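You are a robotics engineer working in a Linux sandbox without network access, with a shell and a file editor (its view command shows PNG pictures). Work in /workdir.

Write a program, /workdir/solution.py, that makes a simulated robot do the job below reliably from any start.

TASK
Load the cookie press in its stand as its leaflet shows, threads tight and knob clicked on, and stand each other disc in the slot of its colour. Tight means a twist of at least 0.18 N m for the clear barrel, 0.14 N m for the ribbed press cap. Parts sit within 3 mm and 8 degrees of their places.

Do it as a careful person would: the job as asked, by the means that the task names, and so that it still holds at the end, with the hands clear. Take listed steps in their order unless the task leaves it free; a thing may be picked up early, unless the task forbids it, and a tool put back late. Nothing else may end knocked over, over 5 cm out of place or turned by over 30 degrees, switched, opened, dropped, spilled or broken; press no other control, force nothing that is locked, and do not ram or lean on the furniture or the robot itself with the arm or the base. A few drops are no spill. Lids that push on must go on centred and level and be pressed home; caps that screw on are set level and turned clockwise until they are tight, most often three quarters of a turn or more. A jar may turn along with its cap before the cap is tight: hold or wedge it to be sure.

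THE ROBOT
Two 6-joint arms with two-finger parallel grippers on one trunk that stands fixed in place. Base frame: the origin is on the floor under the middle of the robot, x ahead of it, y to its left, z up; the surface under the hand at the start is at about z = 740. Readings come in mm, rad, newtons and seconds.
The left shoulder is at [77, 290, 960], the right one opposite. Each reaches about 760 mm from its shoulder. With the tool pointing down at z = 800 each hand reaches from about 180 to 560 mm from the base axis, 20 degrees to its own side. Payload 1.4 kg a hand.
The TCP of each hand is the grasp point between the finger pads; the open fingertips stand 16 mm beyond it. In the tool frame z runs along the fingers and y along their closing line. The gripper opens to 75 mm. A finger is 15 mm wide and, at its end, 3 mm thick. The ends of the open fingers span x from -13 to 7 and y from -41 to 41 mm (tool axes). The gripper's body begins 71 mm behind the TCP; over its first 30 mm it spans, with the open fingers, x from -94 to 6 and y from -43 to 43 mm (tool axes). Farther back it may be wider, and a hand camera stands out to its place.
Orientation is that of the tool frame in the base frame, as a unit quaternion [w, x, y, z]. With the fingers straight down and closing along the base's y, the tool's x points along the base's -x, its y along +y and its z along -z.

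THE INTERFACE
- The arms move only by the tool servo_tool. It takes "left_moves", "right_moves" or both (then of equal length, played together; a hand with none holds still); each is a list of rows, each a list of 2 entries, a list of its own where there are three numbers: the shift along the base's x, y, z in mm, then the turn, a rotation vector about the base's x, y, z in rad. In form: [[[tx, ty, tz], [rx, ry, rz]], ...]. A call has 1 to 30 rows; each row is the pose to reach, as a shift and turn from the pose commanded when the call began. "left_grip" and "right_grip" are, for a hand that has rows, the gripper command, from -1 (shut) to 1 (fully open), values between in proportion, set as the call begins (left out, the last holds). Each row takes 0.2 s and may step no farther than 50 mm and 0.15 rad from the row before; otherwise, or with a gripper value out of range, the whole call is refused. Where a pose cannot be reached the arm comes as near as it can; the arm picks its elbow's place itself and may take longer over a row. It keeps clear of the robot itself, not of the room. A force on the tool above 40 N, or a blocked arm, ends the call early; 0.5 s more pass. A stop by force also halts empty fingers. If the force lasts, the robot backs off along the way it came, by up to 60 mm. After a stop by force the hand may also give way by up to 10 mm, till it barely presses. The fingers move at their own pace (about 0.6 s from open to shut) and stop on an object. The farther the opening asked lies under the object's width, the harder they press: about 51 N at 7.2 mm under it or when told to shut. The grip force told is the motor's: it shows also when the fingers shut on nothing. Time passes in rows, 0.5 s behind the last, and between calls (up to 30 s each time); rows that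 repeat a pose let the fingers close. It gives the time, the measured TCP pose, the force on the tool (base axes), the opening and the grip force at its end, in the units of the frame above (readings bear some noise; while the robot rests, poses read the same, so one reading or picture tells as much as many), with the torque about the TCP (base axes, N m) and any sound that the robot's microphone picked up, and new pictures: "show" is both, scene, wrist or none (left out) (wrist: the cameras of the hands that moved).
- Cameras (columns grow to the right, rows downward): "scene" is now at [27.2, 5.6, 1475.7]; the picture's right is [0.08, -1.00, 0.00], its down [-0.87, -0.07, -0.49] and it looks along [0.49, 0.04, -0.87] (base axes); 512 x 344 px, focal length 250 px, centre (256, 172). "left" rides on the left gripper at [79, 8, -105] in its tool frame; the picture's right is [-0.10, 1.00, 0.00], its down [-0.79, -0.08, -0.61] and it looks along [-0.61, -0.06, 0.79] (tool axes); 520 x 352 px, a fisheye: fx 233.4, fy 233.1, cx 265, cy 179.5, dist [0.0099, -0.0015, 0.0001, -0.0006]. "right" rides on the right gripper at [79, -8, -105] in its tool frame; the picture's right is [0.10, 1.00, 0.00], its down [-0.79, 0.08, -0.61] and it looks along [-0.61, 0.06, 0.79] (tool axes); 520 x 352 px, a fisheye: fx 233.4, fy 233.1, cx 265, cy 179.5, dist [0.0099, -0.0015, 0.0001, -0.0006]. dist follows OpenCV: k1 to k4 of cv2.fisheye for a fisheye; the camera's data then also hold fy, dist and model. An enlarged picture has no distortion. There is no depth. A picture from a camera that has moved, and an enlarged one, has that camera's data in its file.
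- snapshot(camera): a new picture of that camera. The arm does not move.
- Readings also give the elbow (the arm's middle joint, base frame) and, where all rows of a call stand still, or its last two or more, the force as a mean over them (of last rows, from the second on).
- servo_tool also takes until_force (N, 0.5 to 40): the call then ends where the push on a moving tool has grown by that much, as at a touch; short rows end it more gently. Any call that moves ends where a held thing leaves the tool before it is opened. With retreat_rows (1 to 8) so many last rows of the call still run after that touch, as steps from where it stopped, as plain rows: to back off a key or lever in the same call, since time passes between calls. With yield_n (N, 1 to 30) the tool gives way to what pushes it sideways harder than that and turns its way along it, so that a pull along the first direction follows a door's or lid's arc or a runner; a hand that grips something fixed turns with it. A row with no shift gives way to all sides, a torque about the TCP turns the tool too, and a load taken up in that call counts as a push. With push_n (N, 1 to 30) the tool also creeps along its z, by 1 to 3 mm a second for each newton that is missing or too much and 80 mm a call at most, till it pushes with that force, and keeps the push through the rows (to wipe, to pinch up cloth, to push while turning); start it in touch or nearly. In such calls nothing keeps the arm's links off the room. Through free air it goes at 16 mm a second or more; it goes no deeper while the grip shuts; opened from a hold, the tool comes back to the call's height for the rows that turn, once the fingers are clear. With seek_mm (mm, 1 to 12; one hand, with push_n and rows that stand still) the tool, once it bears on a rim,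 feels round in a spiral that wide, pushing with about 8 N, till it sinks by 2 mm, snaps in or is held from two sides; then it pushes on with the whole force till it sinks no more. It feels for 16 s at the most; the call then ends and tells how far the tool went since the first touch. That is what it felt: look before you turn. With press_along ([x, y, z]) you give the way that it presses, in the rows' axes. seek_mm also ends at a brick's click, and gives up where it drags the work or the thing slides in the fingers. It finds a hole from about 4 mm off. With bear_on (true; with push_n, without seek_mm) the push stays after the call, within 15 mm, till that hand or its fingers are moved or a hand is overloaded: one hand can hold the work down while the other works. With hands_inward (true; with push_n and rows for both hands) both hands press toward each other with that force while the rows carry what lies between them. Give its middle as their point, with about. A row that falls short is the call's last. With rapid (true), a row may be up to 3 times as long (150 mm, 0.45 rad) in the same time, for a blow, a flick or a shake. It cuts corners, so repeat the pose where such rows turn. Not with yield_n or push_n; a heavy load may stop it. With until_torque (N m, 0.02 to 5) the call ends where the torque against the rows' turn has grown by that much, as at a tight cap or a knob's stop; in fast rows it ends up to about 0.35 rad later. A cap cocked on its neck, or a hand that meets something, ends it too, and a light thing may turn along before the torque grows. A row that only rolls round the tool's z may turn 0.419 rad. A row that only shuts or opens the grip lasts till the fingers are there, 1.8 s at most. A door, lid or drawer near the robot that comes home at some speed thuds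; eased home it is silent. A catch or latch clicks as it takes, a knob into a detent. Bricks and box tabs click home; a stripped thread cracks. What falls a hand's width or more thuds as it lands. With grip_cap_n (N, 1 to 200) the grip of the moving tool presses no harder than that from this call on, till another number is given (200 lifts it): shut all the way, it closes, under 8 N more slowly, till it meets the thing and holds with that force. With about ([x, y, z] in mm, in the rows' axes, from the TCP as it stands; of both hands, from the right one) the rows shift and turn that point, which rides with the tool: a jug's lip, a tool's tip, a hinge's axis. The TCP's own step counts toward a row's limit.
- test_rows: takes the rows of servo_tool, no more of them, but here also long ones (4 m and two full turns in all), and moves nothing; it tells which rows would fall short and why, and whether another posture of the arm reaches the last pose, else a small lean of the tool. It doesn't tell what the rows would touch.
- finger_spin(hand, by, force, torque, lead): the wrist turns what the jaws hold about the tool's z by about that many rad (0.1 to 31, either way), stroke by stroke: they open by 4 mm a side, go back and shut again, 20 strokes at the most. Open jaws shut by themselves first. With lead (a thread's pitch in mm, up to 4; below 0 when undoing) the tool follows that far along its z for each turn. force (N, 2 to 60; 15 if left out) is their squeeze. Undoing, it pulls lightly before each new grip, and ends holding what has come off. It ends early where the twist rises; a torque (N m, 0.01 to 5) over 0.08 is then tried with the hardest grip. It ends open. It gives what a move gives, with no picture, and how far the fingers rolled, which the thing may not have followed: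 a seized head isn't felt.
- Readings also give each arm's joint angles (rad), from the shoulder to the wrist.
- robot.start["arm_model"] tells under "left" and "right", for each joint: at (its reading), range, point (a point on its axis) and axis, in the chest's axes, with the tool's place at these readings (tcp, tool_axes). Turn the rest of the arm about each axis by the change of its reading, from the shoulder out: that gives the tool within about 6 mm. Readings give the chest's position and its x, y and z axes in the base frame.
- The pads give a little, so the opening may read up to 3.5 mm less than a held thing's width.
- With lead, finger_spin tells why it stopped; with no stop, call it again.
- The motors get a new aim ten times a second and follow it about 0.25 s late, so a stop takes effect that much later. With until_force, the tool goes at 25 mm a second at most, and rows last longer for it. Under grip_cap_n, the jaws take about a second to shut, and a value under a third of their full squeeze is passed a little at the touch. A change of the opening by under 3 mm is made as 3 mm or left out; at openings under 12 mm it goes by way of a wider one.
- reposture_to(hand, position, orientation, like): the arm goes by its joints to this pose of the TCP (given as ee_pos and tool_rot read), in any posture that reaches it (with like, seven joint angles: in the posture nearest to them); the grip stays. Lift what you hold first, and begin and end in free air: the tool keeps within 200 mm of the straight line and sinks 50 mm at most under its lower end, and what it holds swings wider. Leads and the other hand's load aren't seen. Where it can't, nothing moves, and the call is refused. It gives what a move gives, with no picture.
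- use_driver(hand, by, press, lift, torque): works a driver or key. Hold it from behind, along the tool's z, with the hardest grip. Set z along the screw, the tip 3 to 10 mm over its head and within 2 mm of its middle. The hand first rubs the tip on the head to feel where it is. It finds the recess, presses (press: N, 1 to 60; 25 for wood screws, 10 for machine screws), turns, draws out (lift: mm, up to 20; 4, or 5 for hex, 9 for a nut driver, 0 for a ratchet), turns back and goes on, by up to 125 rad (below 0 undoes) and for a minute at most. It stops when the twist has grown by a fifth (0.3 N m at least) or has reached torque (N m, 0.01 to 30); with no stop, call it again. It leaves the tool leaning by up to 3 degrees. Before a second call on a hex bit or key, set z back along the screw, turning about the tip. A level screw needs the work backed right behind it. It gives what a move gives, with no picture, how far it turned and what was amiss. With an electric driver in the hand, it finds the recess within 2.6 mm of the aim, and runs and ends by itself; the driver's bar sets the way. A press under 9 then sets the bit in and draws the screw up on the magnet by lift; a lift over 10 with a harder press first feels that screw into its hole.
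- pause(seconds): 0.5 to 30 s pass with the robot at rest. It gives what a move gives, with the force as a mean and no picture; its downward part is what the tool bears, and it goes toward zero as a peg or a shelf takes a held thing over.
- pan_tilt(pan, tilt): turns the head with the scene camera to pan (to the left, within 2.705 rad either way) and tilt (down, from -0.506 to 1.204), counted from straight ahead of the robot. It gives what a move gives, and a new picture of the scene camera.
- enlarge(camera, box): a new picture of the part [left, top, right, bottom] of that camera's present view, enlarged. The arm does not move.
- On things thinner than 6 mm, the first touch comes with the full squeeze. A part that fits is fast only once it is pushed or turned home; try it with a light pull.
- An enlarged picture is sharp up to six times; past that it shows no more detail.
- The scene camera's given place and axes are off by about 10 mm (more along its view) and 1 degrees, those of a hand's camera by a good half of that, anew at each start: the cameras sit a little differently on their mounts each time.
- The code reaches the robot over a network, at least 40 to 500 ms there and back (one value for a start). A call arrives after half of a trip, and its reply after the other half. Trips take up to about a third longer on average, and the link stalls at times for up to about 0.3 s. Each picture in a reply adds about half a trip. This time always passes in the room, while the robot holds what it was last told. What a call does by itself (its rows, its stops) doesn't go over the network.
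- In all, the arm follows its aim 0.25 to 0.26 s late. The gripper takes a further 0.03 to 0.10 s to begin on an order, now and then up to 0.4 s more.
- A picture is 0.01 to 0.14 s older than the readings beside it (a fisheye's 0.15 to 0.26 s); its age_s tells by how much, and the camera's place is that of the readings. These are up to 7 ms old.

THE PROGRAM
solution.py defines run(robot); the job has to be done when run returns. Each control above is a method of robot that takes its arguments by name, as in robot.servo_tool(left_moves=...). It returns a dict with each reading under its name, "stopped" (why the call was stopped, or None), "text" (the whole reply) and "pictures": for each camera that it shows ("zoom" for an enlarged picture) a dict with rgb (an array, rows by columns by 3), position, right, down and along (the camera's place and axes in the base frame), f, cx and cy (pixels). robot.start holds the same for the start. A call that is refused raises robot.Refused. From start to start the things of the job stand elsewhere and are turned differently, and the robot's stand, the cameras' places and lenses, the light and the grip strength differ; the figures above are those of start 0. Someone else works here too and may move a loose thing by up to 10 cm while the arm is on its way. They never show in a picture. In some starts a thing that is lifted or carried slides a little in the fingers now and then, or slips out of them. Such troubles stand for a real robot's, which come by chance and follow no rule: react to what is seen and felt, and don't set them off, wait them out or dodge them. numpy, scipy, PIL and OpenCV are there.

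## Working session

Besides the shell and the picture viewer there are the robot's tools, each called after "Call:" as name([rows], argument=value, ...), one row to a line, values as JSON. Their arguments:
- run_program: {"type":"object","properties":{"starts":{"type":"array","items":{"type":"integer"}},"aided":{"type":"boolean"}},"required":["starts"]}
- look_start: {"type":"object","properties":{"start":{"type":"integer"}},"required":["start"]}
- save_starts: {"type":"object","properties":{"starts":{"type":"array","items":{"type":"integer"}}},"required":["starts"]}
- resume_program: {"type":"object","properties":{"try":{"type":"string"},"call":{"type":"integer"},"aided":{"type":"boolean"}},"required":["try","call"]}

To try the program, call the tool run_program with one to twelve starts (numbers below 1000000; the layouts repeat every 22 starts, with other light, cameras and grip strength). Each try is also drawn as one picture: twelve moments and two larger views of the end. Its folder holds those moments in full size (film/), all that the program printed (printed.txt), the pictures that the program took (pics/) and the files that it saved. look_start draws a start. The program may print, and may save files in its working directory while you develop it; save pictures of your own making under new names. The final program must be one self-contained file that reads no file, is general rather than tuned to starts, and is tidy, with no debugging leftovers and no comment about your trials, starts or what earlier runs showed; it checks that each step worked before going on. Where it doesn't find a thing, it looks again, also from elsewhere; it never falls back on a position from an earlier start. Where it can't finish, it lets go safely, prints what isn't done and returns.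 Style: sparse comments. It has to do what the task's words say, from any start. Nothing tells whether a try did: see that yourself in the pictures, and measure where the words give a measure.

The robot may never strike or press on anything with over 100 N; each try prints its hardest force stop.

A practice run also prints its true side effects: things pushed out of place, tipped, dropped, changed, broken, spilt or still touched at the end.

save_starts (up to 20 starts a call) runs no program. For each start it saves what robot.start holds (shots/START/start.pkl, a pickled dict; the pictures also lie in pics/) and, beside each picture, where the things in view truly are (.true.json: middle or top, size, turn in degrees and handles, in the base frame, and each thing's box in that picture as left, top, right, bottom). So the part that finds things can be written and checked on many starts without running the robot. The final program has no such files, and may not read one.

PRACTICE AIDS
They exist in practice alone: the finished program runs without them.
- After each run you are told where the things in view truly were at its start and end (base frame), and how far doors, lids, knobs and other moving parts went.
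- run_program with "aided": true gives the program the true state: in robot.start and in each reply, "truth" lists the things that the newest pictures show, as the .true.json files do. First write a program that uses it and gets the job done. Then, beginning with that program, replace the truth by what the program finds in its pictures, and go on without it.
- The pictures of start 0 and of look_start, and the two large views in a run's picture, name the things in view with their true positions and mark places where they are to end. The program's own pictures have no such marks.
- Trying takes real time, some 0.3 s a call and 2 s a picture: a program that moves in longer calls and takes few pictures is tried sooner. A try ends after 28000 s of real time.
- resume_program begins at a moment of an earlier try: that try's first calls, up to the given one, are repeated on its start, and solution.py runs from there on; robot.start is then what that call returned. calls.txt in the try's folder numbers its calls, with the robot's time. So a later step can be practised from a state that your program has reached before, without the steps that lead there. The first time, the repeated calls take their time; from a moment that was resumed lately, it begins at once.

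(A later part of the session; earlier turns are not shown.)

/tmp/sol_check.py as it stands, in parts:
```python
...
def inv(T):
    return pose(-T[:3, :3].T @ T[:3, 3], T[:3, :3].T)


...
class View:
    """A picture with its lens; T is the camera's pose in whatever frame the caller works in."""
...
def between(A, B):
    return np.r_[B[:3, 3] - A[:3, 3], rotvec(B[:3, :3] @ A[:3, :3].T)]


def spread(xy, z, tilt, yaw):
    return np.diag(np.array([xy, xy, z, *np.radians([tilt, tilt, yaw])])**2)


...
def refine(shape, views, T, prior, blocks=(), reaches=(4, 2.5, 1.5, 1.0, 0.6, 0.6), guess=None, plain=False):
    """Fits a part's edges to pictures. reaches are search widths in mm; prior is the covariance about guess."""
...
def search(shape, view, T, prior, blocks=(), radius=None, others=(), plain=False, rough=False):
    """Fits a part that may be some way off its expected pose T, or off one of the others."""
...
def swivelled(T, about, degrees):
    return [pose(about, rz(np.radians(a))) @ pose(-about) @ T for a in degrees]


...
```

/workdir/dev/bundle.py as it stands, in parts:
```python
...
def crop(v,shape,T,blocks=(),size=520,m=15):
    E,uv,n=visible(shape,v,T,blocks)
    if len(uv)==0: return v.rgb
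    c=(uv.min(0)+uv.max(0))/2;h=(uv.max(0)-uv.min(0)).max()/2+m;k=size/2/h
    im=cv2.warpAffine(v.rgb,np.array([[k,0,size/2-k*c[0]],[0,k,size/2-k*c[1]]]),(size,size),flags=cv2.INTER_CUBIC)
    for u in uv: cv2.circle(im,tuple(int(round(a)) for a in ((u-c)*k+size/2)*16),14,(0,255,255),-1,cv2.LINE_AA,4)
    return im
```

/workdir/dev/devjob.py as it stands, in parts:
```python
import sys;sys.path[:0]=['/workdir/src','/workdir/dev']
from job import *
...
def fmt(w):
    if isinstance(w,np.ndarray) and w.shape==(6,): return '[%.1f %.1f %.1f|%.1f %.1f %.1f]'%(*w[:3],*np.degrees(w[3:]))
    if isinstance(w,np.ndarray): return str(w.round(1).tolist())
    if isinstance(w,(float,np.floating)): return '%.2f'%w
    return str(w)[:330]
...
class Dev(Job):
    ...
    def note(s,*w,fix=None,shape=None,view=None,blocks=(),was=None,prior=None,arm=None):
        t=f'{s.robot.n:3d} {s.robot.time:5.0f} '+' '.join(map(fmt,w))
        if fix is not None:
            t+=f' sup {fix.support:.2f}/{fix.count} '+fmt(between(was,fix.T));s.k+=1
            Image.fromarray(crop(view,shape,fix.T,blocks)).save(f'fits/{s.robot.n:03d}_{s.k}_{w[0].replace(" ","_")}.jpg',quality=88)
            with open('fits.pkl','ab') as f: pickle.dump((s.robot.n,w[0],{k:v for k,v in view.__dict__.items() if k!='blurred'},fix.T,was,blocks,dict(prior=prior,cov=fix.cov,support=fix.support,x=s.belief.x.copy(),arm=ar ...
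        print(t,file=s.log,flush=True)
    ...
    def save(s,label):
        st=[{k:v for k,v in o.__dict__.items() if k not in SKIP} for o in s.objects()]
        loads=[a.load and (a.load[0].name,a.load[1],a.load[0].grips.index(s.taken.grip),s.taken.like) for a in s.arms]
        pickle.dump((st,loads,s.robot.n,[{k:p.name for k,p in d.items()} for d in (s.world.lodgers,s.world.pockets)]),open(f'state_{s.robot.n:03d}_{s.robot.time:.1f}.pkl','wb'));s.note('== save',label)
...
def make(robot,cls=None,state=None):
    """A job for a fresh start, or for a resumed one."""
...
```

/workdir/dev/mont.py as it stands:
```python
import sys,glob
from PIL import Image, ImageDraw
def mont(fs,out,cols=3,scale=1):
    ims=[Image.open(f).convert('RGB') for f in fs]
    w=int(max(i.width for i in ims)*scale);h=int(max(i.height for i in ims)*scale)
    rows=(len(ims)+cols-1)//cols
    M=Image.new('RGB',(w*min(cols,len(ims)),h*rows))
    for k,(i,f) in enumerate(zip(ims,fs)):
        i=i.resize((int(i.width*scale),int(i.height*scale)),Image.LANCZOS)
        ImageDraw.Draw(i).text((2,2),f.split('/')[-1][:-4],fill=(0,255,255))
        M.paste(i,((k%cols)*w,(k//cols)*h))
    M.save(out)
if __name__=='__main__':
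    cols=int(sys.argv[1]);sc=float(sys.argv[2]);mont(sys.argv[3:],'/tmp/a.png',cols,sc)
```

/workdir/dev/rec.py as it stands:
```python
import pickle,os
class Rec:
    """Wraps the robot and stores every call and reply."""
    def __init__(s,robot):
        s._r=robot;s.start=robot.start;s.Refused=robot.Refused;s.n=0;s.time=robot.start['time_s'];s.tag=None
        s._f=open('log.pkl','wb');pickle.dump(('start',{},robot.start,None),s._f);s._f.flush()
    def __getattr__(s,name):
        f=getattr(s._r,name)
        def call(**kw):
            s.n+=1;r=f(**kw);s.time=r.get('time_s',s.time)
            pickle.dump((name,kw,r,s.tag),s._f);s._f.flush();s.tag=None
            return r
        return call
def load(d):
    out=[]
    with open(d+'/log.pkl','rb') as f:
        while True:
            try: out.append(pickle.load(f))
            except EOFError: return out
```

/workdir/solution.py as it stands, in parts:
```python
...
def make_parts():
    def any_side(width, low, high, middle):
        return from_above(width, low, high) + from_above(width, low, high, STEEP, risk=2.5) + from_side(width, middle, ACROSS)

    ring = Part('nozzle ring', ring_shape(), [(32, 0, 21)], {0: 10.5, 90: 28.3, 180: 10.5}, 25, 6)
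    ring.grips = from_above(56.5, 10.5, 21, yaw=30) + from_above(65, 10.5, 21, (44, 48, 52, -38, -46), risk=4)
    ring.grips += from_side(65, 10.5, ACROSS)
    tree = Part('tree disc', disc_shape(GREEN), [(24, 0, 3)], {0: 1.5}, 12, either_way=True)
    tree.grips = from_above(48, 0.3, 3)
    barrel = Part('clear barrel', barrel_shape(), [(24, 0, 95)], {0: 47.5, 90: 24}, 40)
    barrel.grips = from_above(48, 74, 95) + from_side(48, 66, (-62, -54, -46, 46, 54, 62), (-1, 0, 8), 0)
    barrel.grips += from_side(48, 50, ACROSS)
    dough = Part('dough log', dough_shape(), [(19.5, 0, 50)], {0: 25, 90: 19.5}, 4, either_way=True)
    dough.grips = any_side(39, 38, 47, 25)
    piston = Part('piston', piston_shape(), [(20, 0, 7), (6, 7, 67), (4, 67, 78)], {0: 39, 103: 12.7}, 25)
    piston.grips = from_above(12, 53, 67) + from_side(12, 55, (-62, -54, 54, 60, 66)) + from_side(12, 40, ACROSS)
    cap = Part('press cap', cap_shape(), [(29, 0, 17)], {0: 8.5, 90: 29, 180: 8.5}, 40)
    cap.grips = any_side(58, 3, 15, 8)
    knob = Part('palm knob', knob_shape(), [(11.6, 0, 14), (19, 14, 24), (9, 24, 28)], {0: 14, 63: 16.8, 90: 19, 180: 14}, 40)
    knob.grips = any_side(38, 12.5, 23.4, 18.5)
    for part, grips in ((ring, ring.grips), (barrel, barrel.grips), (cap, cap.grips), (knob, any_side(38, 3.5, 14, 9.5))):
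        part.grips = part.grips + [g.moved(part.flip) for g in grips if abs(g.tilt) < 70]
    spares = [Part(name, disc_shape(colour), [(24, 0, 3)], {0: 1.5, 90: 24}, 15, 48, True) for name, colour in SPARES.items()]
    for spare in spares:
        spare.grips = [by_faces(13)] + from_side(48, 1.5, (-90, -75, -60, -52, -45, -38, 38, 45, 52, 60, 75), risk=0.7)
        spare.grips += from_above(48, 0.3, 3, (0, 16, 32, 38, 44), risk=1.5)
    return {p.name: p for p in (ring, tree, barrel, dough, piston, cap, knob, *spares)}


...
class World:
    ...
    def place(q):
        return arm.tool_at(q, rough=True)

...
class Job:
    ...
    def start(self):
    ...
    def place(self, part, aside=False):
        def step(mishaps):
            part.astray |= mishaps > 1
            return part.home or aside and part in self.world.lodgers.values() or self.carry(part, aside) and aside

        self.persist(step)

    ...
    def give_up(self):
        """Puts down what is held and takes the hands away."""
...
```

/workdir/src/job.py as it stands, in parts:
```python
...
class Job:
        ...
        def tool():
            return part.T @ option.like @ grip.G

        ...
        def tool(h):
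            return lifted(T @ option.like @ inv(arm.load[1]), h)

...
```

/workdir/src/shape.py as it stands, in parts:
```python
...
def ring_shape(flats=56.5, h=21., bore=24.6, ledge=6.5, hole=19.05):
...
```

View /tmp/a.png

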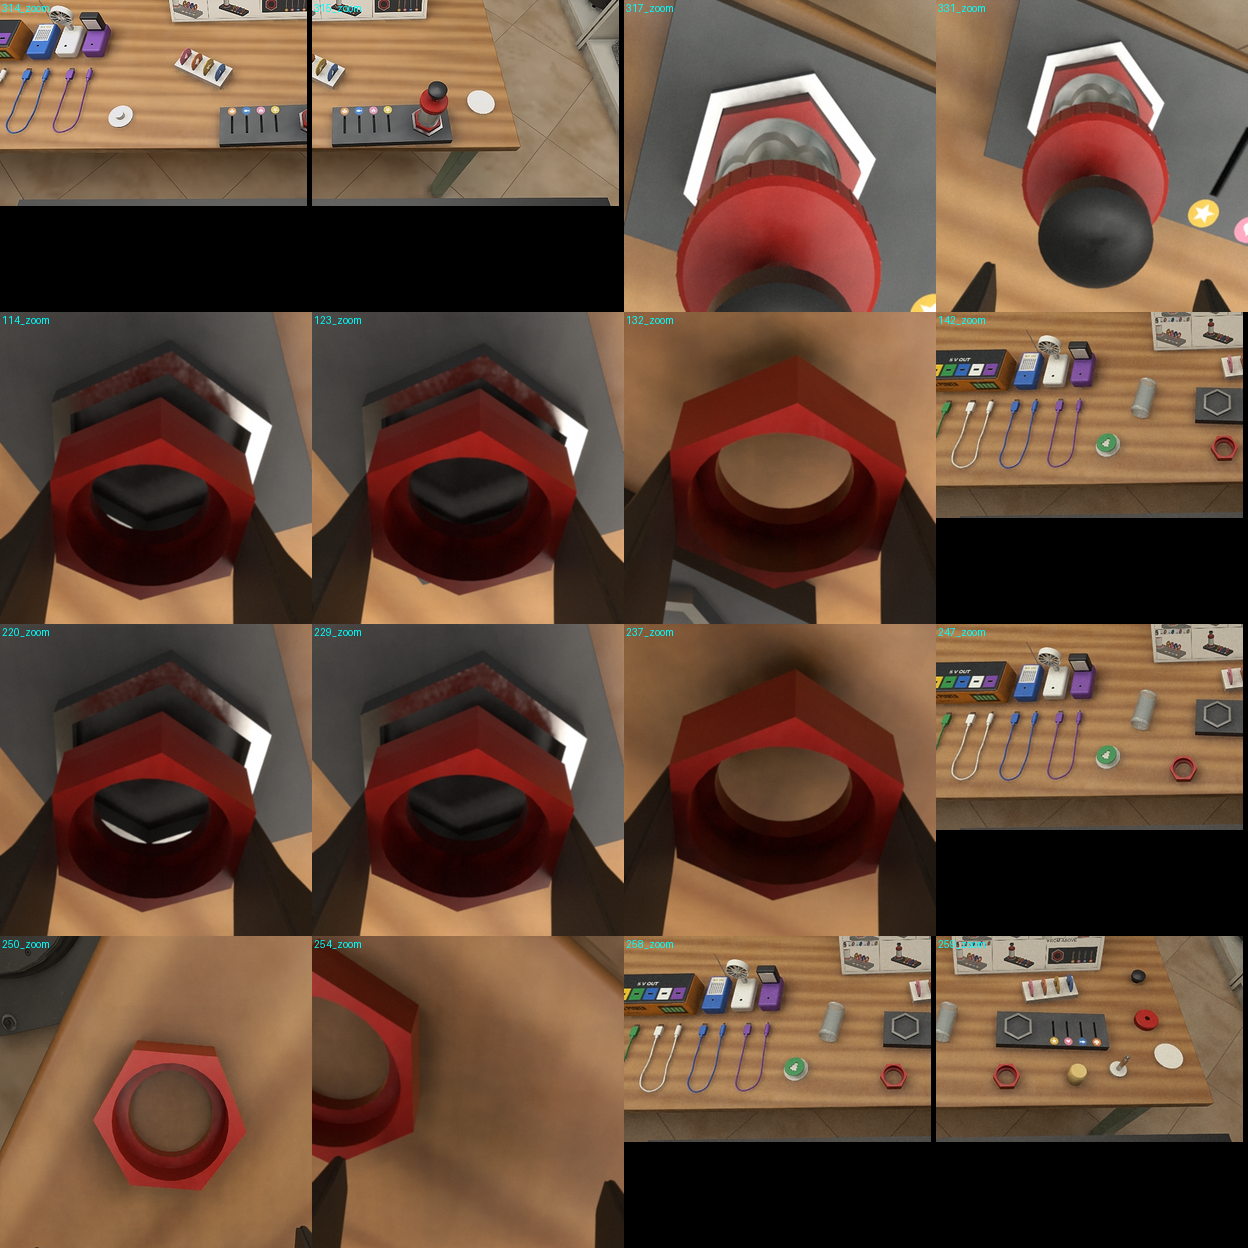

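```bash
cd /workdir && . dev/env; cat dev/sol_main.py; cat > dev/sol_ring.py <<'E'
import sys;sys.path[:0]=['/workdir/src','/workdir/dev']
from devjob import *
def run(robot):
    j,resumed=make(robot)
    try:
        if not resumed: j.start()
        j.place(j.world.parts['nozzle ring'])
        j.note('DONE')
    except Exception as e:
        j.note('CRASH',repr(e));print(traceback.format_exc()[-600:] if not isinstance(e,Trouble) else e);j.give_up()
E
cp dev/sol_ring.py solution.py; sed -n '/^class Arm/,$p' src/arm.py
```

```text
import sys;sys.path[:0]=['/workdir/src','/workdir/dev']
from devjob import *
def run(robot):
    j,resumed=make(robot)
    try:
        if not resumed: j.start()
        j.work()
        j.note('DONE')
    except Exception as e:
        j.note('CRASH',repr(e));print(traceback.format_exc()[-400:] if not isinstance(e,Trouble) else e);j.give_up()
class Arm:
    """One arm, moved and read in true coordinates."""

    def __init__(self, robot, side, belief):
        self.robot, self.side, self.belief = robot, side, belief
        self.sign = 1 if side == 'left' else -1
        self.aside = np.array([self.sign * 1.2, -0.25, 0.3, -0.12, 0, 0])
        self.q = self.command = None
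        self.trail = [0.0]
        self.take(robot.start)
        self.lens = View(robot.start['pictures'][side])
        self.mount = inv(self.read) @ self.lens.T
        self.lag = np.array([1, -1])[:, None] * np.array([7, 4, 10, 9, 7, 6]) / 1000
        self.way = np.zeros(6)
        self.load = self.palette = None
        self.parked = False

    def take(self, reply):
        w, *xyz = reply[self.side + '_tool_rot']
        self.read = pose(reply[self.side + '_ee_pos'], Rotation.from_quat([*xyz, w]).as_matrix())
        a = np.delete(reply[self.side + '_joint angles'], 2) - np.pi / 2 * np.array([0, 0, 1, 1, 1, 0])
        q = a * [-self.sign, 1, 1, 1, self.sign, self.sign]
        J = jacobian(self.side, q)[:3]
        q = q + J.T @ np.linalg.solve(J @ J.T + 200**2 * np.eye(3), self.read[:3, 3] - fk(self.side, q)[0][:3, 3])
        if self.q is not None:
            motor, q[0] = q[0], self.q[0]
            for back in self.trail:
                q[0] = np.clip(q[0], motor + back - BACKLASH, motor + back + BACKLASH)
            self.trail = [0.0]
            self.belief.travelled(self.side, q - self.q)
        self.q, self.width, self.reply = q, reply[self.side + '_width'], reply
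        self.bend = SAG * gravity(self.side, q)
        return reply

    def errors(self, x=None):
        e = (self.belief.x if x is None else x)[Belief.ARM[self.side]:][:18]
        return e[:6] + e[6:12], pose(e[12:15], rot(e[15:]))

    def tool(self, x=None):
        offset, end = self.errors(x)
        return fk(self.side, self.q + self.bend + offset)[0] @ end

    def camera(self, x=None):
        return self.tool(x) @ self.mount

    def tool_at(self, q, rough=False):
        offset, end = self.errors()
        return fk(self.side, q + (self.bend if rough else SAG * gravity(self.side, q)) + offset)[0] @ end

    def joints(self, T, rough=False):
        """Joint readings that put the tool truly at T, and the reach left over in mm."""
        offset, end = self.errors()
        q, spare = ik(self.side, T @ inv(end), 2.0)
        return q - offset - (self.bend if rough else SAG * gravity(self.side, q - offset)), spare

    def to_read(self, direction):
        return fk(self.side, self.q)[0][:3, :3] @ self.tool()[:3, :3].T @ direction

    def sync(self):
        """Makes the commanded pose known again."""
        T = fk(self.side, self.q)[0]
        x, y, z, w = Rotation.from_matrix(T[:3, :3]).as_quat()
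        like = np.insert(self.q * [-self.sign, 1, 1, 1, self.sign, self.sign]
                         + np.pi / 2 * np.array([0, 0, 1, 1, 1, 0]), 2, 0)
        try:
            self.take(self.robot.reposture_to(hand=self.side, position=T[:3, 3].tolist(),
                                              orientation=[float(a) for a in (w, x, y, z)], like=like.tolist()))
        except self.robot.Refused:
            pass
        self.command = T

    def aim(self):
        if self.command is None:
            self.sync()
        return self.command

    def send(self, poses, grip=None, **options):
        chain = [self.aim()]
        for T in poses:
            step = between(chain[-1], T)
            n = int(max(np.linalg.norm(step[:3]) / 48, np.linalg.norm(step[3:]) / 0.145)) + 1
            chain += [blend(chain[-1], T, k / n) for k in range(1, n + 1)]
        if grip is not None:
            options[self.side + '_grip'] = float(np.clip(grip / 37.5 - 1, -1, 1))
        for i in range(1, len(chain), 30):
            rows = [between(chain[i - 1], T).reshape(2, 3).tolist() for T in chain[i:i + 30]]
            reply = self.take(self.robot.servo_tool(**{self.side + '_moves': rows}, **options))
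            if reply['stopped'] or 'out of reach' in reply['text']:
                self.command = None
                return reply
        self.command = chain[-1]
        return reply

    def band(self, q):
        """How far each joint's command must lead it, up or down, before it slides."""
        return self.lag + np.array([[1], [-1]]) * DRAG * np.abs(gravity(self.side, q))

    def follow(self, path, hold=0, free=True, press=0.0, insist=False, **options):
        """Runs through joint readings, one a row, leading each joint by the lag that its friction causes."""
        lead, last, origin, poses = ik(self.side, self.aim())[0] - self.q, self.q, self.q, []
        if np.abs(lead).max() > 0.15:
            lead = np.zeros(6)
        for q, force in zip(path, np.broadcast_to(press, len(path))):
            high, low = self.band(q)
            change = (q - last) * (high - low) / PRESLIDE
            if insist:
                high, low = np.maximum(high, lead), np.minimum(low, lead)
            lead = np.clip(lead + change, low, high)
            self.way = np.clip(self.way + (q - last) / 0.006, -1, 1)
            poses.append(fk(self.side, np.clip(q + lead + pressing(self.side, q, force), LOW - 0.02, HIGH + 0.02))[0])
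            last = q
        self.trail = [q[0] - last[0] for q in path[-30:]]
        reply = self.send(poses + poses[-1:] * hold, **options)
        if free and hold and not np.any(press) and self.command is not None:
            for j in np.flatnonzero((np.abs(self.q - origin) > 0.008) & (np.abs(self.way) > 0.99)):
                self.lag[int(self.way[j] < 0), j] += 0.35 * np.clip(last[j] - self.q[j], -0.01, 0.01)
            self.lag[0] = np.maximum(self.lag[0], self.lag[1] + 0.002)
        return reply

    def relax(self):
        """Takes the strain off the joints, so that they don't creep on."""
        return self.send([fk(self.side, self.q + self.lag.mean(0))[0]])

    def straight(self, goals, step):
        """Joint readings along straight lines through true poses."""
        path, last = [], self.tool()
        for T in goals:
            d = between(last, T)
            n = int(max(np.linalg.norm(d[:3]) / step, np.linalg.norm(d[3:]) / 0.06)) + 1
            path += [self.joints(blend(last, T, k / n))[0] for k in range(1, n + 1)]
            last = T
        return path

    def go(self, *goals, step=12.0, **options):
        self.aim()
        return self.follow(self.straight(goals, step), **options)

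    def swing(self, stops, **options):
        """Through joint readings by the joints, easing in and out."""
        self.aim()
        fine = [self.q]
        for q in stops:
            fine += list(np.linspace(fine[-1], q, 21)[1:])
        poses = [fk(self.side, q)[0] for q in fine]
        steps = np.array([between(a, b) for a, b in zip(poses, poses[1:])])
        cost = np.r_[0, np.cumsum(np.maximum(np.linalg.norm(steps[:, :3], axis=1) / 40,
                                             np.linalg.norm(steps[:, 3:], axis=1) / 0.13) + 1e-6)]
        n = int(cost[-1]) + 2
        ease = np.minimum(np.minimum(np.arange(n) + 1, n - np.arange(n)) / 2, 1)
        at = np.cumsum(ease) / ease.sum() * cost[-1]
        return self.follow(np.array([np.interp(at, cost, a) for a in np.array(fine).T]).T, **options)

    def dipped(self, point, z):
        """The joint readings at which the shoulder alone has brought a point of the tool to height z."""
        q = self.q.copy()
        for _ in range(3):
            p = apply(self.tool_at(q), point)
            _, places, axes = fk(self.side, q)
            q[1] += (z - p[2]) / np.cross(axes[1], p - places[1])[2]
        return q

    def poised(self, T, h):
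        """The pose from which the shoulder alone lowers the tool by h, to T."""
        q = self.joints(T)[0]
        q[1] += h / jacobian(self.side, q)[2, 1]
        return self.tool_at(q)

    def trim(self, point, goal, within, tries, dipping=False):
        """Brings a point of the tool over the goal, or onto the arc that dips to it, by the joints that stick least."""
        for k in range(2 * tries + 1):
            q = self.dipped(point, goal[2]) if dipping else self.q
            p = apply(self.tool_at(q), point)
            d = (goal - p)[:2]
            if np.linalg.norm(d) <= within * max(1, 1.6 * k / tries) or k == 2 * tries:
                return
            _, places, axes = fk(self.side, q)
            dq = np.zeros(6)
            dq[[0, 3]] = np.linalg.lstsq(np.cross(axes, p - places)[[0, 3], :2].T, d, rcond=0.1)[0]
            self.follow([self.q + dq], hold=1, free=False, insist=True)

    def dip(self, point, z):
        """Lowers by the shoulder alone, whose arc stays true however it sticks and slips."""
        q = self.dipped(point, z)
        rows = int(abs(q[1] - self.q[1]) / 0.007) + 2
        return self.follow(np.linspace(self.q, q, rows)[1:], hold=2, free=False, insist=True)

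    def grip(self, width, **options):
        return self.send([self.aim()], grip=width, **options)

    def view(self, picture):
        return View(picture, self.camera())

    def wide(self):
        return self.view(self.robot.snapshot(camera=self.side)['pictures'][self.side])

    def close_up(self, points):
        """An enlarged picture that holds these points of the base frame."""
        self.lens.T = self.camera()
        uv = self.lens.px(np.atleast_2d(points))
        half = np.clip(np.ptp(uv, axis=0).max() / 2 + 10, 45, 140)
        middle = np.clip((uv.min(0) + uv.max(0)) / 2, half, [self.lens.w - half, self.lens.h - half])
        box = np.r_[middle - half, middle + half].round().tolist()
        return self.view(self.robot.enlarge(camera=self.side, box=box)['pictures']['zoom'])

    def blocks(self):
        return placed(self.tool(), finger_blocks(self.width))

    def find_fingers(self):
        """Finds the fingers in the hand's own picture, which tells where its camera truly sits."""
        shape, tool = finger_shape(self.width), self.tool()
        view = self.close_up(apply(tool, [[0, -62, -25], [0, 62, -25], [0, 0, 42]]))
        starts = [s for depth in range(-40, 41, 4)
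                  for s in slide(shape, view, pose(depth * view.T[:3, 2]) @ tool, 24, keep=1)]
        fixes = [refine(shape, [view], T, spread(8, 8, 0.6, 0.6), reaches=(3, 2, 1, 0.6, 0.4, 0.4), guess=tool)
                 for _, T in sorted(starts, key=lambda s: -s[0])[:5]]
        best = max(fixes, key=lambda f: f.count)
        if best.support > 0.7:
            self.mount = inv(best.T) @ view.T
        return best.support > 0.7


def search(shape, view, T, prior, blocks=(), radius=None, others=(), plain=False, rough=False):
    """Fits a part that may be some way off its expected pose T, or off one of the others."""
    radius = radius or float(np.clip(3 * np.sqrt(np.linalg.eigvalsh(prior[:3, :3])[-1]), 7, 60))
    ray = view.rays([view.w / 2, view.h / 2])
    deep = np.sqrt(ray @ prior[:3, :3] @ ray)
    starts = sorted((s for S in (T, *others) for k in ((0, -1.3, 1.3) if deep > 1.5 else (0,))
                     for s in slide(shape, view, pose(k * deep * ray) @ S, radius, blocks, 2, plain)), key=lambda s: -s[0])
    reaches = [r for r in (6, 4, 2.5) if r < radius / 3] + ([3, 2.5] if rough else [1.8, 1.8, 1.2, 0.8, 0.5, 0.5])
    fixes = [refine(shape, [view], S, prior, blocks, reaches, T, plain)
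             for score, S in starts[:4] if score > 0.7 * starts[0][0]]
    return max(fixes, key=lambda f: f.count, default=Fix(T, prior))


def swivelled(T, about, degrees):
    return [pose(about, rz(np.radians(a))) @ pose(-about) @ T for a in degrees]
```

Call:
run_program(starts=[314,300], aided=true)

```text
start 314: the program ran to its end; ended at 61 s after 39 calls; force stops 0; side effects: none; picture: runs/053_start314/film.png
truly, at the start (base frame, mm): slate press stand middle [448.0, -150.0, 755.0], turned -93.0 degrees; nozzle ring middle [324.0, -14.0, 750.0], turned 34.0 degrees; tree disc middle [350.0, 206.0, 759.0], turned -116.0 degrees; chilled dough log middle [320.0, -195.0, 765.0], turned -165.0 degrees; press piston middle [341.0, -303.0, 779.0], turned -100.0 degrees; star disc middle [581.0, -178.0, 769.0], turned 7.0 degrees; heart disc middle [572.0, -106.0, 769.0], turned 7.0 degrees; fish disc middle [586.0, -214.0, 769.0], turned 7.0 degrees; shell disc middle [577.0, -142.0, 769.0], turned 7.0 degrees; clear barrel middle [472.0, 122.0, 764.0], turned 169.0 degrees; ribbed press cap middle [477.0, -403.0, 748.0], turned -170.0 degrees; black palm knob middle [616.0, -412.0, 754.0], turned 51.0 degrees; disc rest middle [350.0, 206.0, 749.0], turned 64.0 degrees; dough coaster middle [375.0, -435.0, 742.0], turned 90.0 degrees; white disc holder middle [579.0, -160.0, 749.0], turned -83.0 degrees; purple lead middle [365.0, 320.0, 742.0]
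truly, at the end (base frame, mm): slate press stand middle [448.0, -150.0, 755.0], turned -93.0 degrees; nozzle ring middle [452.0, -65.0, 772.0], turned 27.0 degrees; tree disc middle [350.0, 206.0, 759.0], turned -116.0 degrees; chilled dough log middle [320.0, -195.0, 765.0], turned -165.0 degrees; press piston middle [341.0, -303.0, 779.0], turned -100.0 degrees; star disc middle [581.0, -178.0, 769.0], turned 7.0 degrees; heart disc middle [572.0, -106.0, 769.0], turned 7.0 degrees; fish disc middle [586.0, -214.0, 769.0], turned 7.0 degrees; shell disc middle [577.0, -142.0, 769.0], turned 7.0 degrees; clear barrel middle [472.0, 122.0, 764.0], turned 169.0 degrees; ribbed press cap middle [477.0, -403.0, 748.0], turned -170.0 degrees; black palm knob middle [616.0, -412.0, 754.0], turned 51.0 degrees; white disc holder middle [579.0, -160.0, 749.0], turned -83.0 degrees; cookie press leaflet middle [744.0, -102.0, 873.0], turned -89.0 degrees; disc rest middle [350.0, 206.0, 749.0], turned 64.0 degrees; blue lead middle [365.0, 436.0, 742.0]

start 300: the program ran to its end; ended at 76 s after 44 calls; force stops 0; side effects: none; picture: runs/053_start300/film.png
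truly, at the start (base frame, mm): slate press stand middle [359.0, -53.0, 755.0], turned 92.0 degrees; nozzle ring middle [647.0, 366.0, 750.0], turned 74.0 degrees; tree disc middle [389.0, 336.0, 759.0], turned -98.0 degrees; chilled dough log middle [525.0, 5.0, 765.0], turned -116.0 degrees; press piston middle [574.0, -219.0, 779.0], turned -151.0 degrees; star disc middle [518.0, 123.0, 769.0], turned -29.0 degrees; heart disc middle [553.0, 186.0, 769.0], turned -29.0 degrees; fish disc middle [501.0, 92.0, 769.0], turned -29.0 degrees; shell disc middle [536.0, 155.0, 769.0], turned -29.0 degrees; clear barrel middle [395.0, 177.0, 764.0], turned 119.0 degrees; ribbed press cap middle [608.0, -8.0, 748.0], turned -177.0 degrees; black palm knob middle [707.0, -280.0, 754.0], turned -87.0 degrees; dough coaster middle [425.0, -285.0, 742.0], turned 90.0 degrees; disc rest middle [389.0, 336.0, 749.0], turned 82.0 degrees; white disc holder middle [527.0, 139.0, 749.0], turned -119.0 degrees; purple lead middle [415.0, 470.0, 742.0]
truly, at the end (base frame, mm): slate press stand middle [359.0, -53.0, 755.0], turned 92.0 degrees; nozzle ring middle [362.0, -139.0, 772.0], turned -28.0 degrees; tree disc middle [389.0, 336.0, 759.0], turned -98.0 degrees; chilled dough log middle [525.0, 5.0, 765.0], turned -116.0 degrees; press piston middle [574.0, -219.0, 779.0], turned -151.0 degrees; star disc middle [518.0, 123.0, 769.0], turned -29.0 degrees; heart disc middle [553.0, 186.0, 769.0], turned -29.0 degrees; fish disc middle [501.0, 92.0, 769.0], turned -29.0 degrees; shell disc middle [536.0, 155.0, 769.0], turned -29.0 degrees; clear barrel middle [395.0, 177.0, 764.0], turned 119.0 degrees; ribbed press cap middle [608.0, -8.0, 748.0], turned -177.0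 degrees; black palm knob middle [707.0, -280.0, 754.0], turned -87.0 degrees; dough coaster middle [425.0, -285.0, 742.0], turned 90.0 degrees; white disc holder middle [527.0, 139.0, 749.0], turned -119.0 degrees
```

```bash
cd /workdir && . dev/env; cp dev/solution_051.py solution.py; cut -c1-200 runs/053_start314/notes.txt; echo; cut -c1-200 runs/053_start300/notes.txt | tail -14; echo; sed -n '/plan nozzle ring/,/does not go in/p' runs/050_start243/notes.txt | tail -48 | cut -c1-150
```

```text
  9    10 survey {'nozzle ring': [322, -15, 750, 0], 'tree disc': [346, 205, 760, 0], 'clear barrel': [469, 123, 764, 90], 'dough log': [320, -196, 765, 0], 'piston': [343, -305, 779, 0], 'press cap':
 11    18 stand sup 0.91/263 [-8.8 14.9 -16.2|1.8 4.3 0.4]
 13    20 stand sup 0.93/255 [3.2 2.5 2.7|0.1 -0.7 0.3]
 16    29 stand sup 0.79/223 [-12.9 1.8 -4.9|-0.5 1.1 0.9]
 18    32 stand sup 0.64/180 [-1.9 0.2 -0.4|-0.1 0.3 0.1]
 18    32 == save nozzle ring
 18    32 plan nozzle ring right above 8 0.06 0.10 None None
 20    38 nozzle ring sup 0.89/150 [-1.4 10.6 1.2|1.3 -1.4 0.2]
 23    42 at grasp [-0.3 -0.6 2.4|-0.0 -0.0 0.1]
 24    44 gripped 55.90 20.40 [-0.2 -0.5 2.5|-0.0 -0.0 0.1]
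 27    47 slid 0 53 131
 27    47 held nozzle ring sup 0.83/131 [0.5 0.8 -2.4|1.4 -0.9 -4.9]
 27    47 stand sup 0.90/56 [-2.3 1.7 0.2|-0.0 -0.1 0.1]
 29    50 held nozzle ring sup 0.90/141 [-0.0 -0.1 0.0|-0.2 0.1 -0.0]
 29    50 stand sup 0.98/57 [0.3 0.8 0.1|0.0 -0.2 0.1]
 32    53 poised [2.4 1.2 6.2|0.3 -0.5 0.1]
 33    55 dipped [0.5 0.1 -3.8|-0.3 0.5 -0.0] [-1.0, 0.0, 1.2]
 34    56 down [0.5 0.2 0.6|0.1 -0.1 -0.0] [6.9, 4.0, -1.3] []
 35    58 pressed [0.3 0.2 -0.2|0.1 -0.0 -0.0] [4.5, 2.5, 2.5] []
 39    61 stand sup 1.00/53 [0.1 -0.4 1.6|-0.0 -0.2 -0.2]
 39    61 seated nozzle ring sup 0.97/122 [0.4 0.7 -1.0|0.4 -0.6 0.3]
 39    61 == save nozzle ring
 39    61 DONE

 24    51 at grasp [-0.9 0.6 -1.2|0.2 0.6 0.2]
 25    53 gripped 56.20 23.70 [-0.5 0.5 -1.3|0.2 0.5 0.1]
 28    58 held nozzle ring sup 0.89/94 [0.2 -0.4 1.3|0.0 0.3 -0.0]
 28    58 stand sup 0.94/132 [-1.5 -1.9 2.2|-0.7 0.7 -0.2]
 30    61 held nozzle ring sup 0.73/77 [-0.1 0.0 0.1|0.1 0.2 -0.1]
 30    61 stand sup 0.96/76 [-0.2 -0.0 -0.1|0.0 0.1 0.0]
 37    68 poised [2.0 -1.3 7.2|-1.0 -0.3 0.1]
 38    70 dipped [0.5 0.9 -4.7|-0.2 0.2 0.1] [-1.3, 1.0, 2.5]
 39    72 down [0.6 -0.4 2.3|-0.1 -0.3 0.3] [-2.0, 2.5, 2.3] []
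 40    73 pressed [-0.4 -0.5 1.3|-0.1 -0.1 -0.1] [-0.5, 0.9, 4.7] []
 44    76 stand sup 1.00/41 [0.0 -0.7 1.1|-0.1 -0.0 -0.0]
 44    76 seated nozzle ring sup 0.92/103 [0.6 -1.0 -0.3|0.0 -0.0 0.3]
 44    76 == save nozzle ring
 44    76 DONE

630  1052 seated star disc sup 0.84/26 [-0.1 -0.4 0.1|-0.6 0.1 -0.1]
630  1052 == save star disc
630  1052 == save heart disc
630  1052 plan heart disc right faces 0 0.04 2.52 None None
633  1066 holder sup 0.87/85 [0.6 -0.2 -0.4|-0.0 -0.0 0.3]
633  1066 hue [0.6, 1.1]
643  1078 at grasp [0.8 -0.8 1.1|-0.0 -0.1 -0.2]
644  1080 gripped 2.40 17.70 [1.6 -0.4 2.0|0.1 -0.2 -0.2]
647  1084 stand sup 0.72/68 [1.8 -1.1 1.8|0.1 -0.2 -0.1]
649  1086 stand sup 0.67/62 [-0.6 -0.4 -0.4|-0.1 0.1 0.0]
655  1092 poised [-0.3 0.3 0.1|0.8 -0.8 -0.2]
656  1093 dipped [-1.2 -0.6 -4.1|0.5 -0.5 -0.2] [-5.9, -6.1, 1.1]
657  1094 down [-1.5 0.2 -2.2|0.2 0.0 0.2] [-6.1, -6.2, 3.0] ['stops so far: 2']
658  1096 pressed [-1.6 -0.1 -3.4|-0.3 0.3 0.3] [-3.4, -3.8, 5.2] ['stops so far: 2']
662  1099 stand sup 0.66/65 [-0.4 0.5 1.9|0.0 -0.0 0.1]
662  1099 seated heart disc sup 0.83/39 [-0.0 0.1 -0.7|0.0 -0.0 -0.1]
662  1099 == save heart disc
662  1099 == save fish disc
662  1099 plan fish disc right faces 0 0.00 0.55 None None
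664  1106 holder sup 0.87/97 [-1.5 0.7 -0.7|-0.0 0.0 0.0]
664  1106 hue [-0.8, 0.1]
672  1115 at grasp [-0.1 -0.1 0.5|-0.2 0.1 -0.0]
673  1118 gripped 2.40 17.70 [1.9 0.9 1.7|-0.3 -0.4 0.0]
676  1122 stand sup 0.71/71 [1.7 0.0 1.9|0.2 -0.2 -0.0]
678  1124 stand sup 0.67/66 [-0.5 -0.2 -0.9|-0.2 0.1 0.0]
684  1130 poised [1.9 1.3 7.2|0.3 -0.9 0.1]
685  1132 dipped [-0.1 -0.7 -3.7|-0.4 -0.1 0.0] [0.5, 1.2, 2.1]
686  1133 down [0.0 0.7 -0.2|-0.0 -0.0 0.1] [-8.0, -6.0, 3.8] ['stops so far: 2']
687  1134 pressed [-1.8 0.7 -3.2|0.1 0.4 0.4] [3.3, 4.8, 2.9] ['stops so far: 2']
691  1138 stand sup 0.73/64 [-0.3 1.4 1.4|0.2 -0.0 0.2]
691  1138 seated fish disc sup 0.87/41 [-0.0 -0.1 -1.0|0.3 -0.0 0.4]
691  1138 == save fish disc
691  1138 == save shell disc
691  1138 plan shell disc right faces 0 0.02 0.37 None None
693  1142 holder sup 0.85/103 [-2.3 0.1 -4.7|-0.1 0.6 0.0]
693  1142 hue [1.8, 0.3]
705  1158 at grasp [-1.1 -0.2 -1.3|-0.1 0.1 0.1]
706  1161 gripped 2.40 18.10 [-1.1 -0.2 -1.3|-0.1 0.1 0.1]
709  1164 stand sup 0.73/55 [2.0 -0.9 1.8|0.1 -0.3 -0.3]
711  1166 stand sup 0.74/55 [0.2 0.1 -0.2|-0.0 0.0 0.0]
713  1168 poised [-0.0 0.2 1.8|0.6 -0.8 -0.3]
714  1170 dipped [0.1 0.3 -5.1|0.6 -0.8 -0.3] [-0.6, -0.9, 0.9]
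715  1171 down [-0.3 1.5 -0.8|0.3 -0.0 0.3] [-5.4, -4.0, 1.1] ['stops so far: 2']
716  1172 pressed [-1.6 0.9 -4.8|0.0 0.5 0.4] [-2.1, -1.0, 2.8] ['stops so far: 2']
720  1176 stand sup 0.82/50 [-0.5 1.4 2.0|0.1 -0.1 0.1]
720  1176 seated shell disc sup 0.81/39 [-0.2 -0.3 -0.9|0.1 -0.0 0.0]
720  1176 == save shell disc
721  1181 DONE
```

```bash
cd /workdir && . dev/env; python3 - <<'E'
from rec import load
import numpy as np
from scipy.spatial.transform import Rotation
log=load('runs/053_start314')
for i,(k,kw,r,t) in enumerate(log):
    if i<18: continue
    s=''
    if 'right_tool_rot' in r:
        w,*x=r['right_tool_rot'];R=Rotation.from_quat([*x,w]).as_matrix()
        s=f"{np.round(r['right_ee_pos'],1)} y-yaw {np.degrees(np.arctan2(R[1,1],R[0,1])):.1f} w {r['right_width']}"
    tr=[x for x in r.get('truth') or [] if 'ring' in x['name']]
    print(i,k[:5],s,[(x['centre'],x.get('yaw'),x.get('tilt')) for x in tr])
E
python3 dev/mont.py 3 0.8 $(ls runs/053_start314/fits/*.jpg | sed -n 5,9p) runs/052_start314/pics/0[23]*_zoom.png; ls runs/052_start314/pics/0[0-9]*_zoom.png
```

```text
18 snaps  [([324.0, -14.0, 750.0], 34.0, 0)]
19 servo [323.3 -19.6 796.4] y-yaw 155.1 w 75.0 [([324.0, -14.0, 750.0], 34.0, 0)]
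20 enlar  [([324.0, -14.0, 750.0], 34.0, 0)]
21 servo [321.   -8.8 783.3] y-yaw 155.2 w 75.0 [([324.0, -14.0, 750.0], 34.0, 0)]
22 servo [321.1  -7.9 768.3] y-yaw 155.1 w 75.0 [([324.0, -14.0, 750.0], 34.0, 0)]
23 servo [321.9  -8.3 768.6] y-yaw 155.1 w 75.0 [([324.0, -14.0, 750.0], 34.0, 0)]
24 servo [321.9  -8.2 768.7] y-yaw 155.1 w 55.9 [([323.0, -13.0, 751.0], 34.0, 0)]
25 servo [322.2  -8.2 806.2] y-yaw 155.1 w 55.8 [([324.0, -13.0, 784.0], 29.0, 1)]
26 servo [454.8 -67.4 826.1] y-yaw 147.8 w 55.8 [([455.0, -68.0, 806.0], 22.0, 1)]
27 enlar  [([455.0, -68.0, 806.0], 22.0, 1)]
28 servo [452.8 -60.1 808.7] y-yaw 153.0 w 55.8 [([454.0, -64.0, 788.0], 27.0, 0)]
29 enlar  [([454.0, -64.0, 788.0], 27.0, 0)]
30 servo [453.6 -60.8 807.8] y-yaw 153.2 w 55.8 [([454.0, -64.0, 787.0], 27.0, 0)]
31 servo [454.9 -61.9 807.6] y-yaw 153.0 w 55.8 [([454.0, -63.0, 787.0], 27.0, 0)]
32 servo [455.2 -62.4 807.7] y-yaw 153.0 w 55.8 [([455.0, -64.0, 787.0], 27.0, 0)]
33 servo [453.1 -63.7 797.7] y-yaw 153.0 w 55.8 [([453.0, -65.0, 778.0], 27.0, 1)]
34 servo [453.  -63.3 794.1] y-yaw 153.0 w 55.8 [([452.0, -65.0, 773.0], 27.0, 0)]
35 servo [452.7 -63.3 793.3] y-yaw 153.0 w 55.8 [([452.0, -65.0, 773.0], 27.0, 0)]
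36 servo [452.3 -62.5 793.5] y-yaw 153.0 w 55.8 [([452.0, -65.0, 773.0], 27.0, 0)]
37 servo [452.9 -61.8 794.3] y-yaw 153.2 w 74.8 [([452.0, -65.0, 772.0], 27.0, 0)]
38 servo [453.  -61.7 825.3] y-yaw 153.1 w 74.8 [([452.0, -65.0, 772.0], 27.0, 0)]
39 enlar  [([452.0, -65.0, 772.0], 27.0, 0)]
runs/052_start314/pics/001_zoom.png
runs/052_start314/pics/004_zoom.png
runs/052_start314/pics/009_zoom.png
runs/052_start314/pics/010_zoom.png
runs/052_start314/pics/025_zoom.png
runs/052_start314/pics/035_zoom.png
runs/052_start314/pics/038_zoom.png
runs/052_start314/pics/044_zoom.png
runs/052_start314/pics/057_zoom.png
runs/052_start314/pics/066_zoom.png
runs/052_start314/pics/075_zoom.png
runs/052_start314/pics/085_zoom.png
runs/052_start314/pics/094_zoom.png
```

View /tmp/a.png

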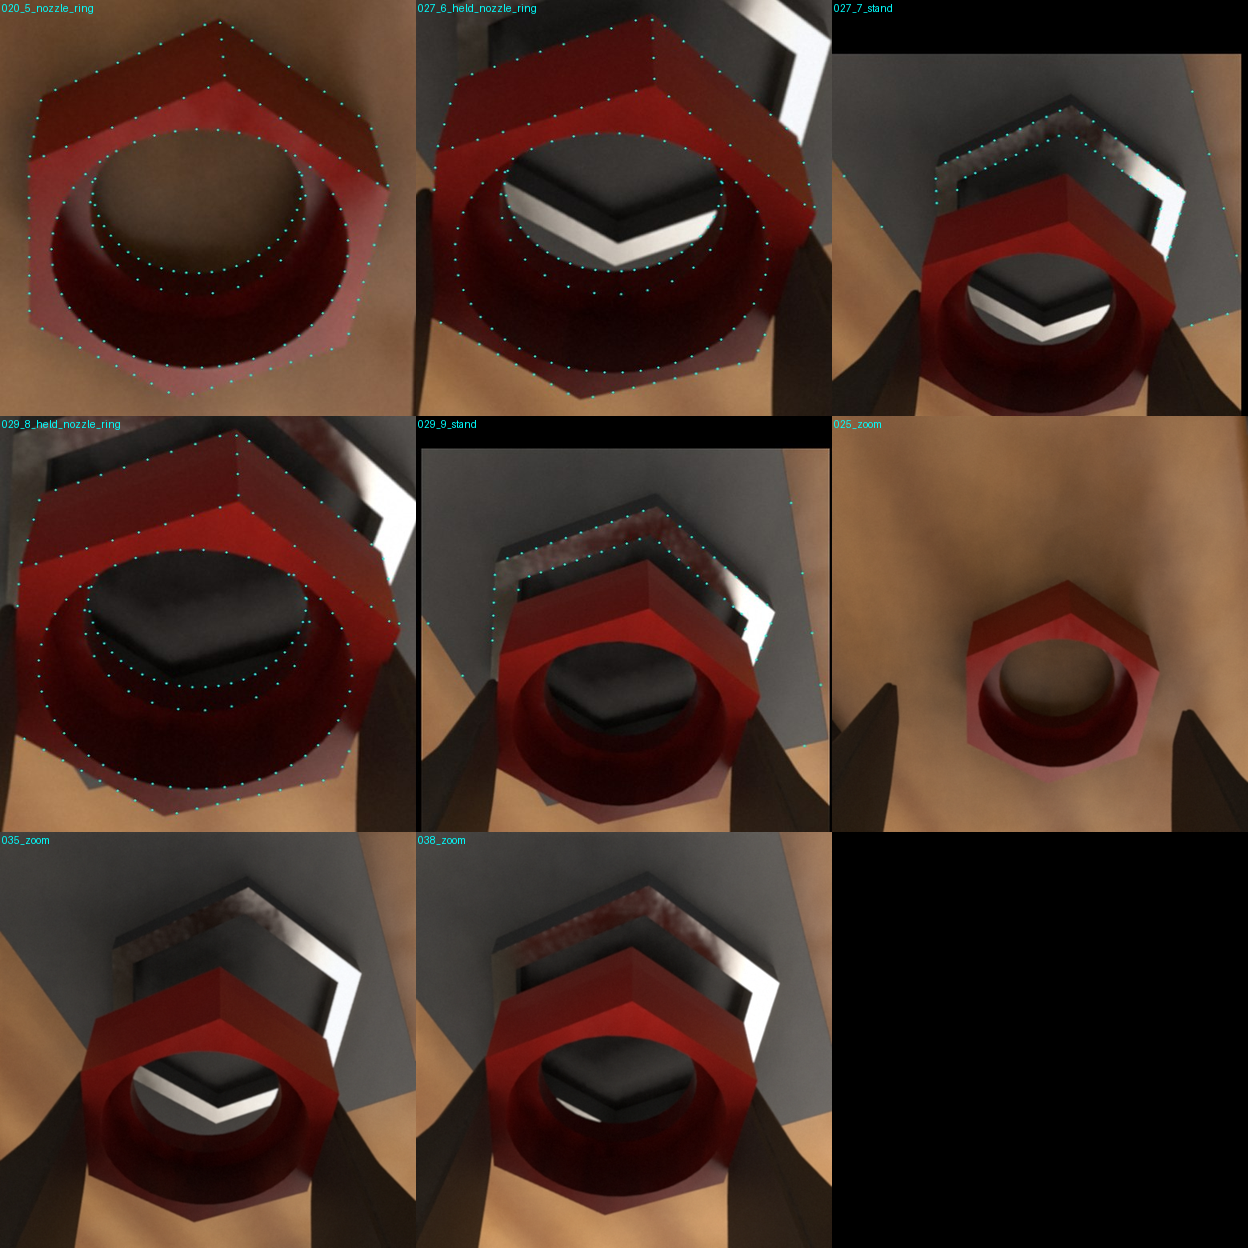

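```bash
cd /workdir && . dev/env; cat /tmp/q19.py | head -20; cat > /tmp/r1.py <<'E'
import sys;sys.path[:0]=['/tmp']
from devjob import *
import json
def fits(d):
    out=[]
    with open(d+'/fits.pkl','rb') as f:
        while True:
            try: out.append(pickle.load(f))
            except EOFError: return out
F=fits('runs/053_start314');h=[f for f in F if f[1].startswith('held')][0]
n,name,vd,Tfit,was,blocks,ex=h
st=[f for f in F if f[1]=='stand' and f[0]==29][0]
def pic(f):
    p=json.load(open(f[:-3]+'json'));p['rgb']=np.array(Image.open(f).convert('RGB'));return p
shape=ring_shape();tool_R=(vd['T']@inv(ex['arm']['mount']) if ex['arm'] else None)
mount=st[6]['arm']['mount'];tool=vd['T']@inv(mount)
ims=[]
for k in (35,38,44,57,114,123):
    f=f'runs/052_start314/pics/{k:03d}_zoom.png';view=View(pic(f),vd['T']);T=was
    both=np.kron(np.eye(2),tool[:3,:3]);tight=both@np.diag(np.array([0.7,0.4,0.7,*np.radians([0.5,0.8,0.5])])**2)@both.T
    fix=refine(shape,[view],T,tight,blocks,(2,1.2,0.8,0.5,0.5),plain=True)
    free=search(shape,view,T,spread(3,3,3,5),blocks,plain=True,others=swivelled(T,T[:3,3],(-6,6)))
    print(k,fix.count,round(fix.support,2),fmt(between(T,fix.T)),'|',free.count,round(free.support,2),fmt(between(T,free.T)))
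    for x in (fix,free):
        fn=f'/tmp/r_{k}_{len(ims)}.jpg';Image.fromarray(crop(view,shape,x.T,blocks)).save(fn);ims.append(fn)
os.system('python3 dev/mont.py 4 0.6 '+' '.join(ims[:8]))
E
python3 /tmp/r1.py
```

```text
from devjob import *
def fits(d):
    f=open(d+'/fits.pkl','rb')
    try:
        while 1: yield pickle.load(f)
    except EOFError: pass
def V(vd):
    v=View.__new__(View);v.__dict__.update(vd);v.blurred={};return v
if __name__=='__main__':
    P=make_parts()['nozzle ring']
    for d in ['049_start238','049_start233','048_start222','049_start232']:
        for n,name,vd,T,was,blocks,x in fits('runs/'+d):
            if 'nozzle ring' in name and (d[-3:]=='238' and n in(21,42,45,63,65,73,167,169,191) or d[-3:]!='238'):
                v=V(vd);t=time.time();r=[search(P.shape,v,S,spread(3,2,1,3),blocks) for S in (T,T@P.flip)]
                print(d[-3:],n,name[:4],'%.2f'%x['support'],'t%d'%np.degrees(np.arccos(T[2,2].clip(-1,1))),['%.2f/%d'%(f.support,f.count) for f in r],'%.1fs'%(time.time()-t))
    d='runs/049_start234';st=pickle.load(open(sorted(glob.glob(d+'/state_*'))[-1],'rb'))[0]
    for n,name,vd,T,was,blocks,x in fits(d):
        if name=='seated heart disc':
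            v=V(vd);print(n,rim_hue(st[4]['palette'],v,was));Image.fromarray(v.rgb).save('/tmp/a.png')
35 16 0.1 [-0.2 0.2 -0.2|-0.1 -0.0 -0.1] | 126 0.82 [0.6 0.9 2.4|0.2 -0.5 -0.1]
38 18 0.12 [0.1 0.1 -0.2|-0.2 0.1 -0.0] | 133 0.87 [0.5 0.7 2.7|0.0 -0.4 -0.2]
44 20 0.13 [0.3 0.1 -0.1|-0.1 0.0 -0.0] | 135 0.88 [0.4 0.5 2.7|0.0 -0.3 -0.1]
57 18 0.12 [-0.2 0.1 -0.2|-0.1 -0.0 0.0] | 122 0.8 [0.6 0.9 2.4|0.3 -0.5 -0.1]
114 24 0.15 [0.2 0.1 -0.3|-0.2 0.2 -0.0] | 133 0.87 [0.5 0.6 2.6|-0.0 -0.3 -0.2]
123 21 0.14 [-0.2 0.1 -0.2|-0.2 0.1 -0.1] | 133 0.87 [0.3 0.4 2.8|-0.3 -0.1 -0.1]
```

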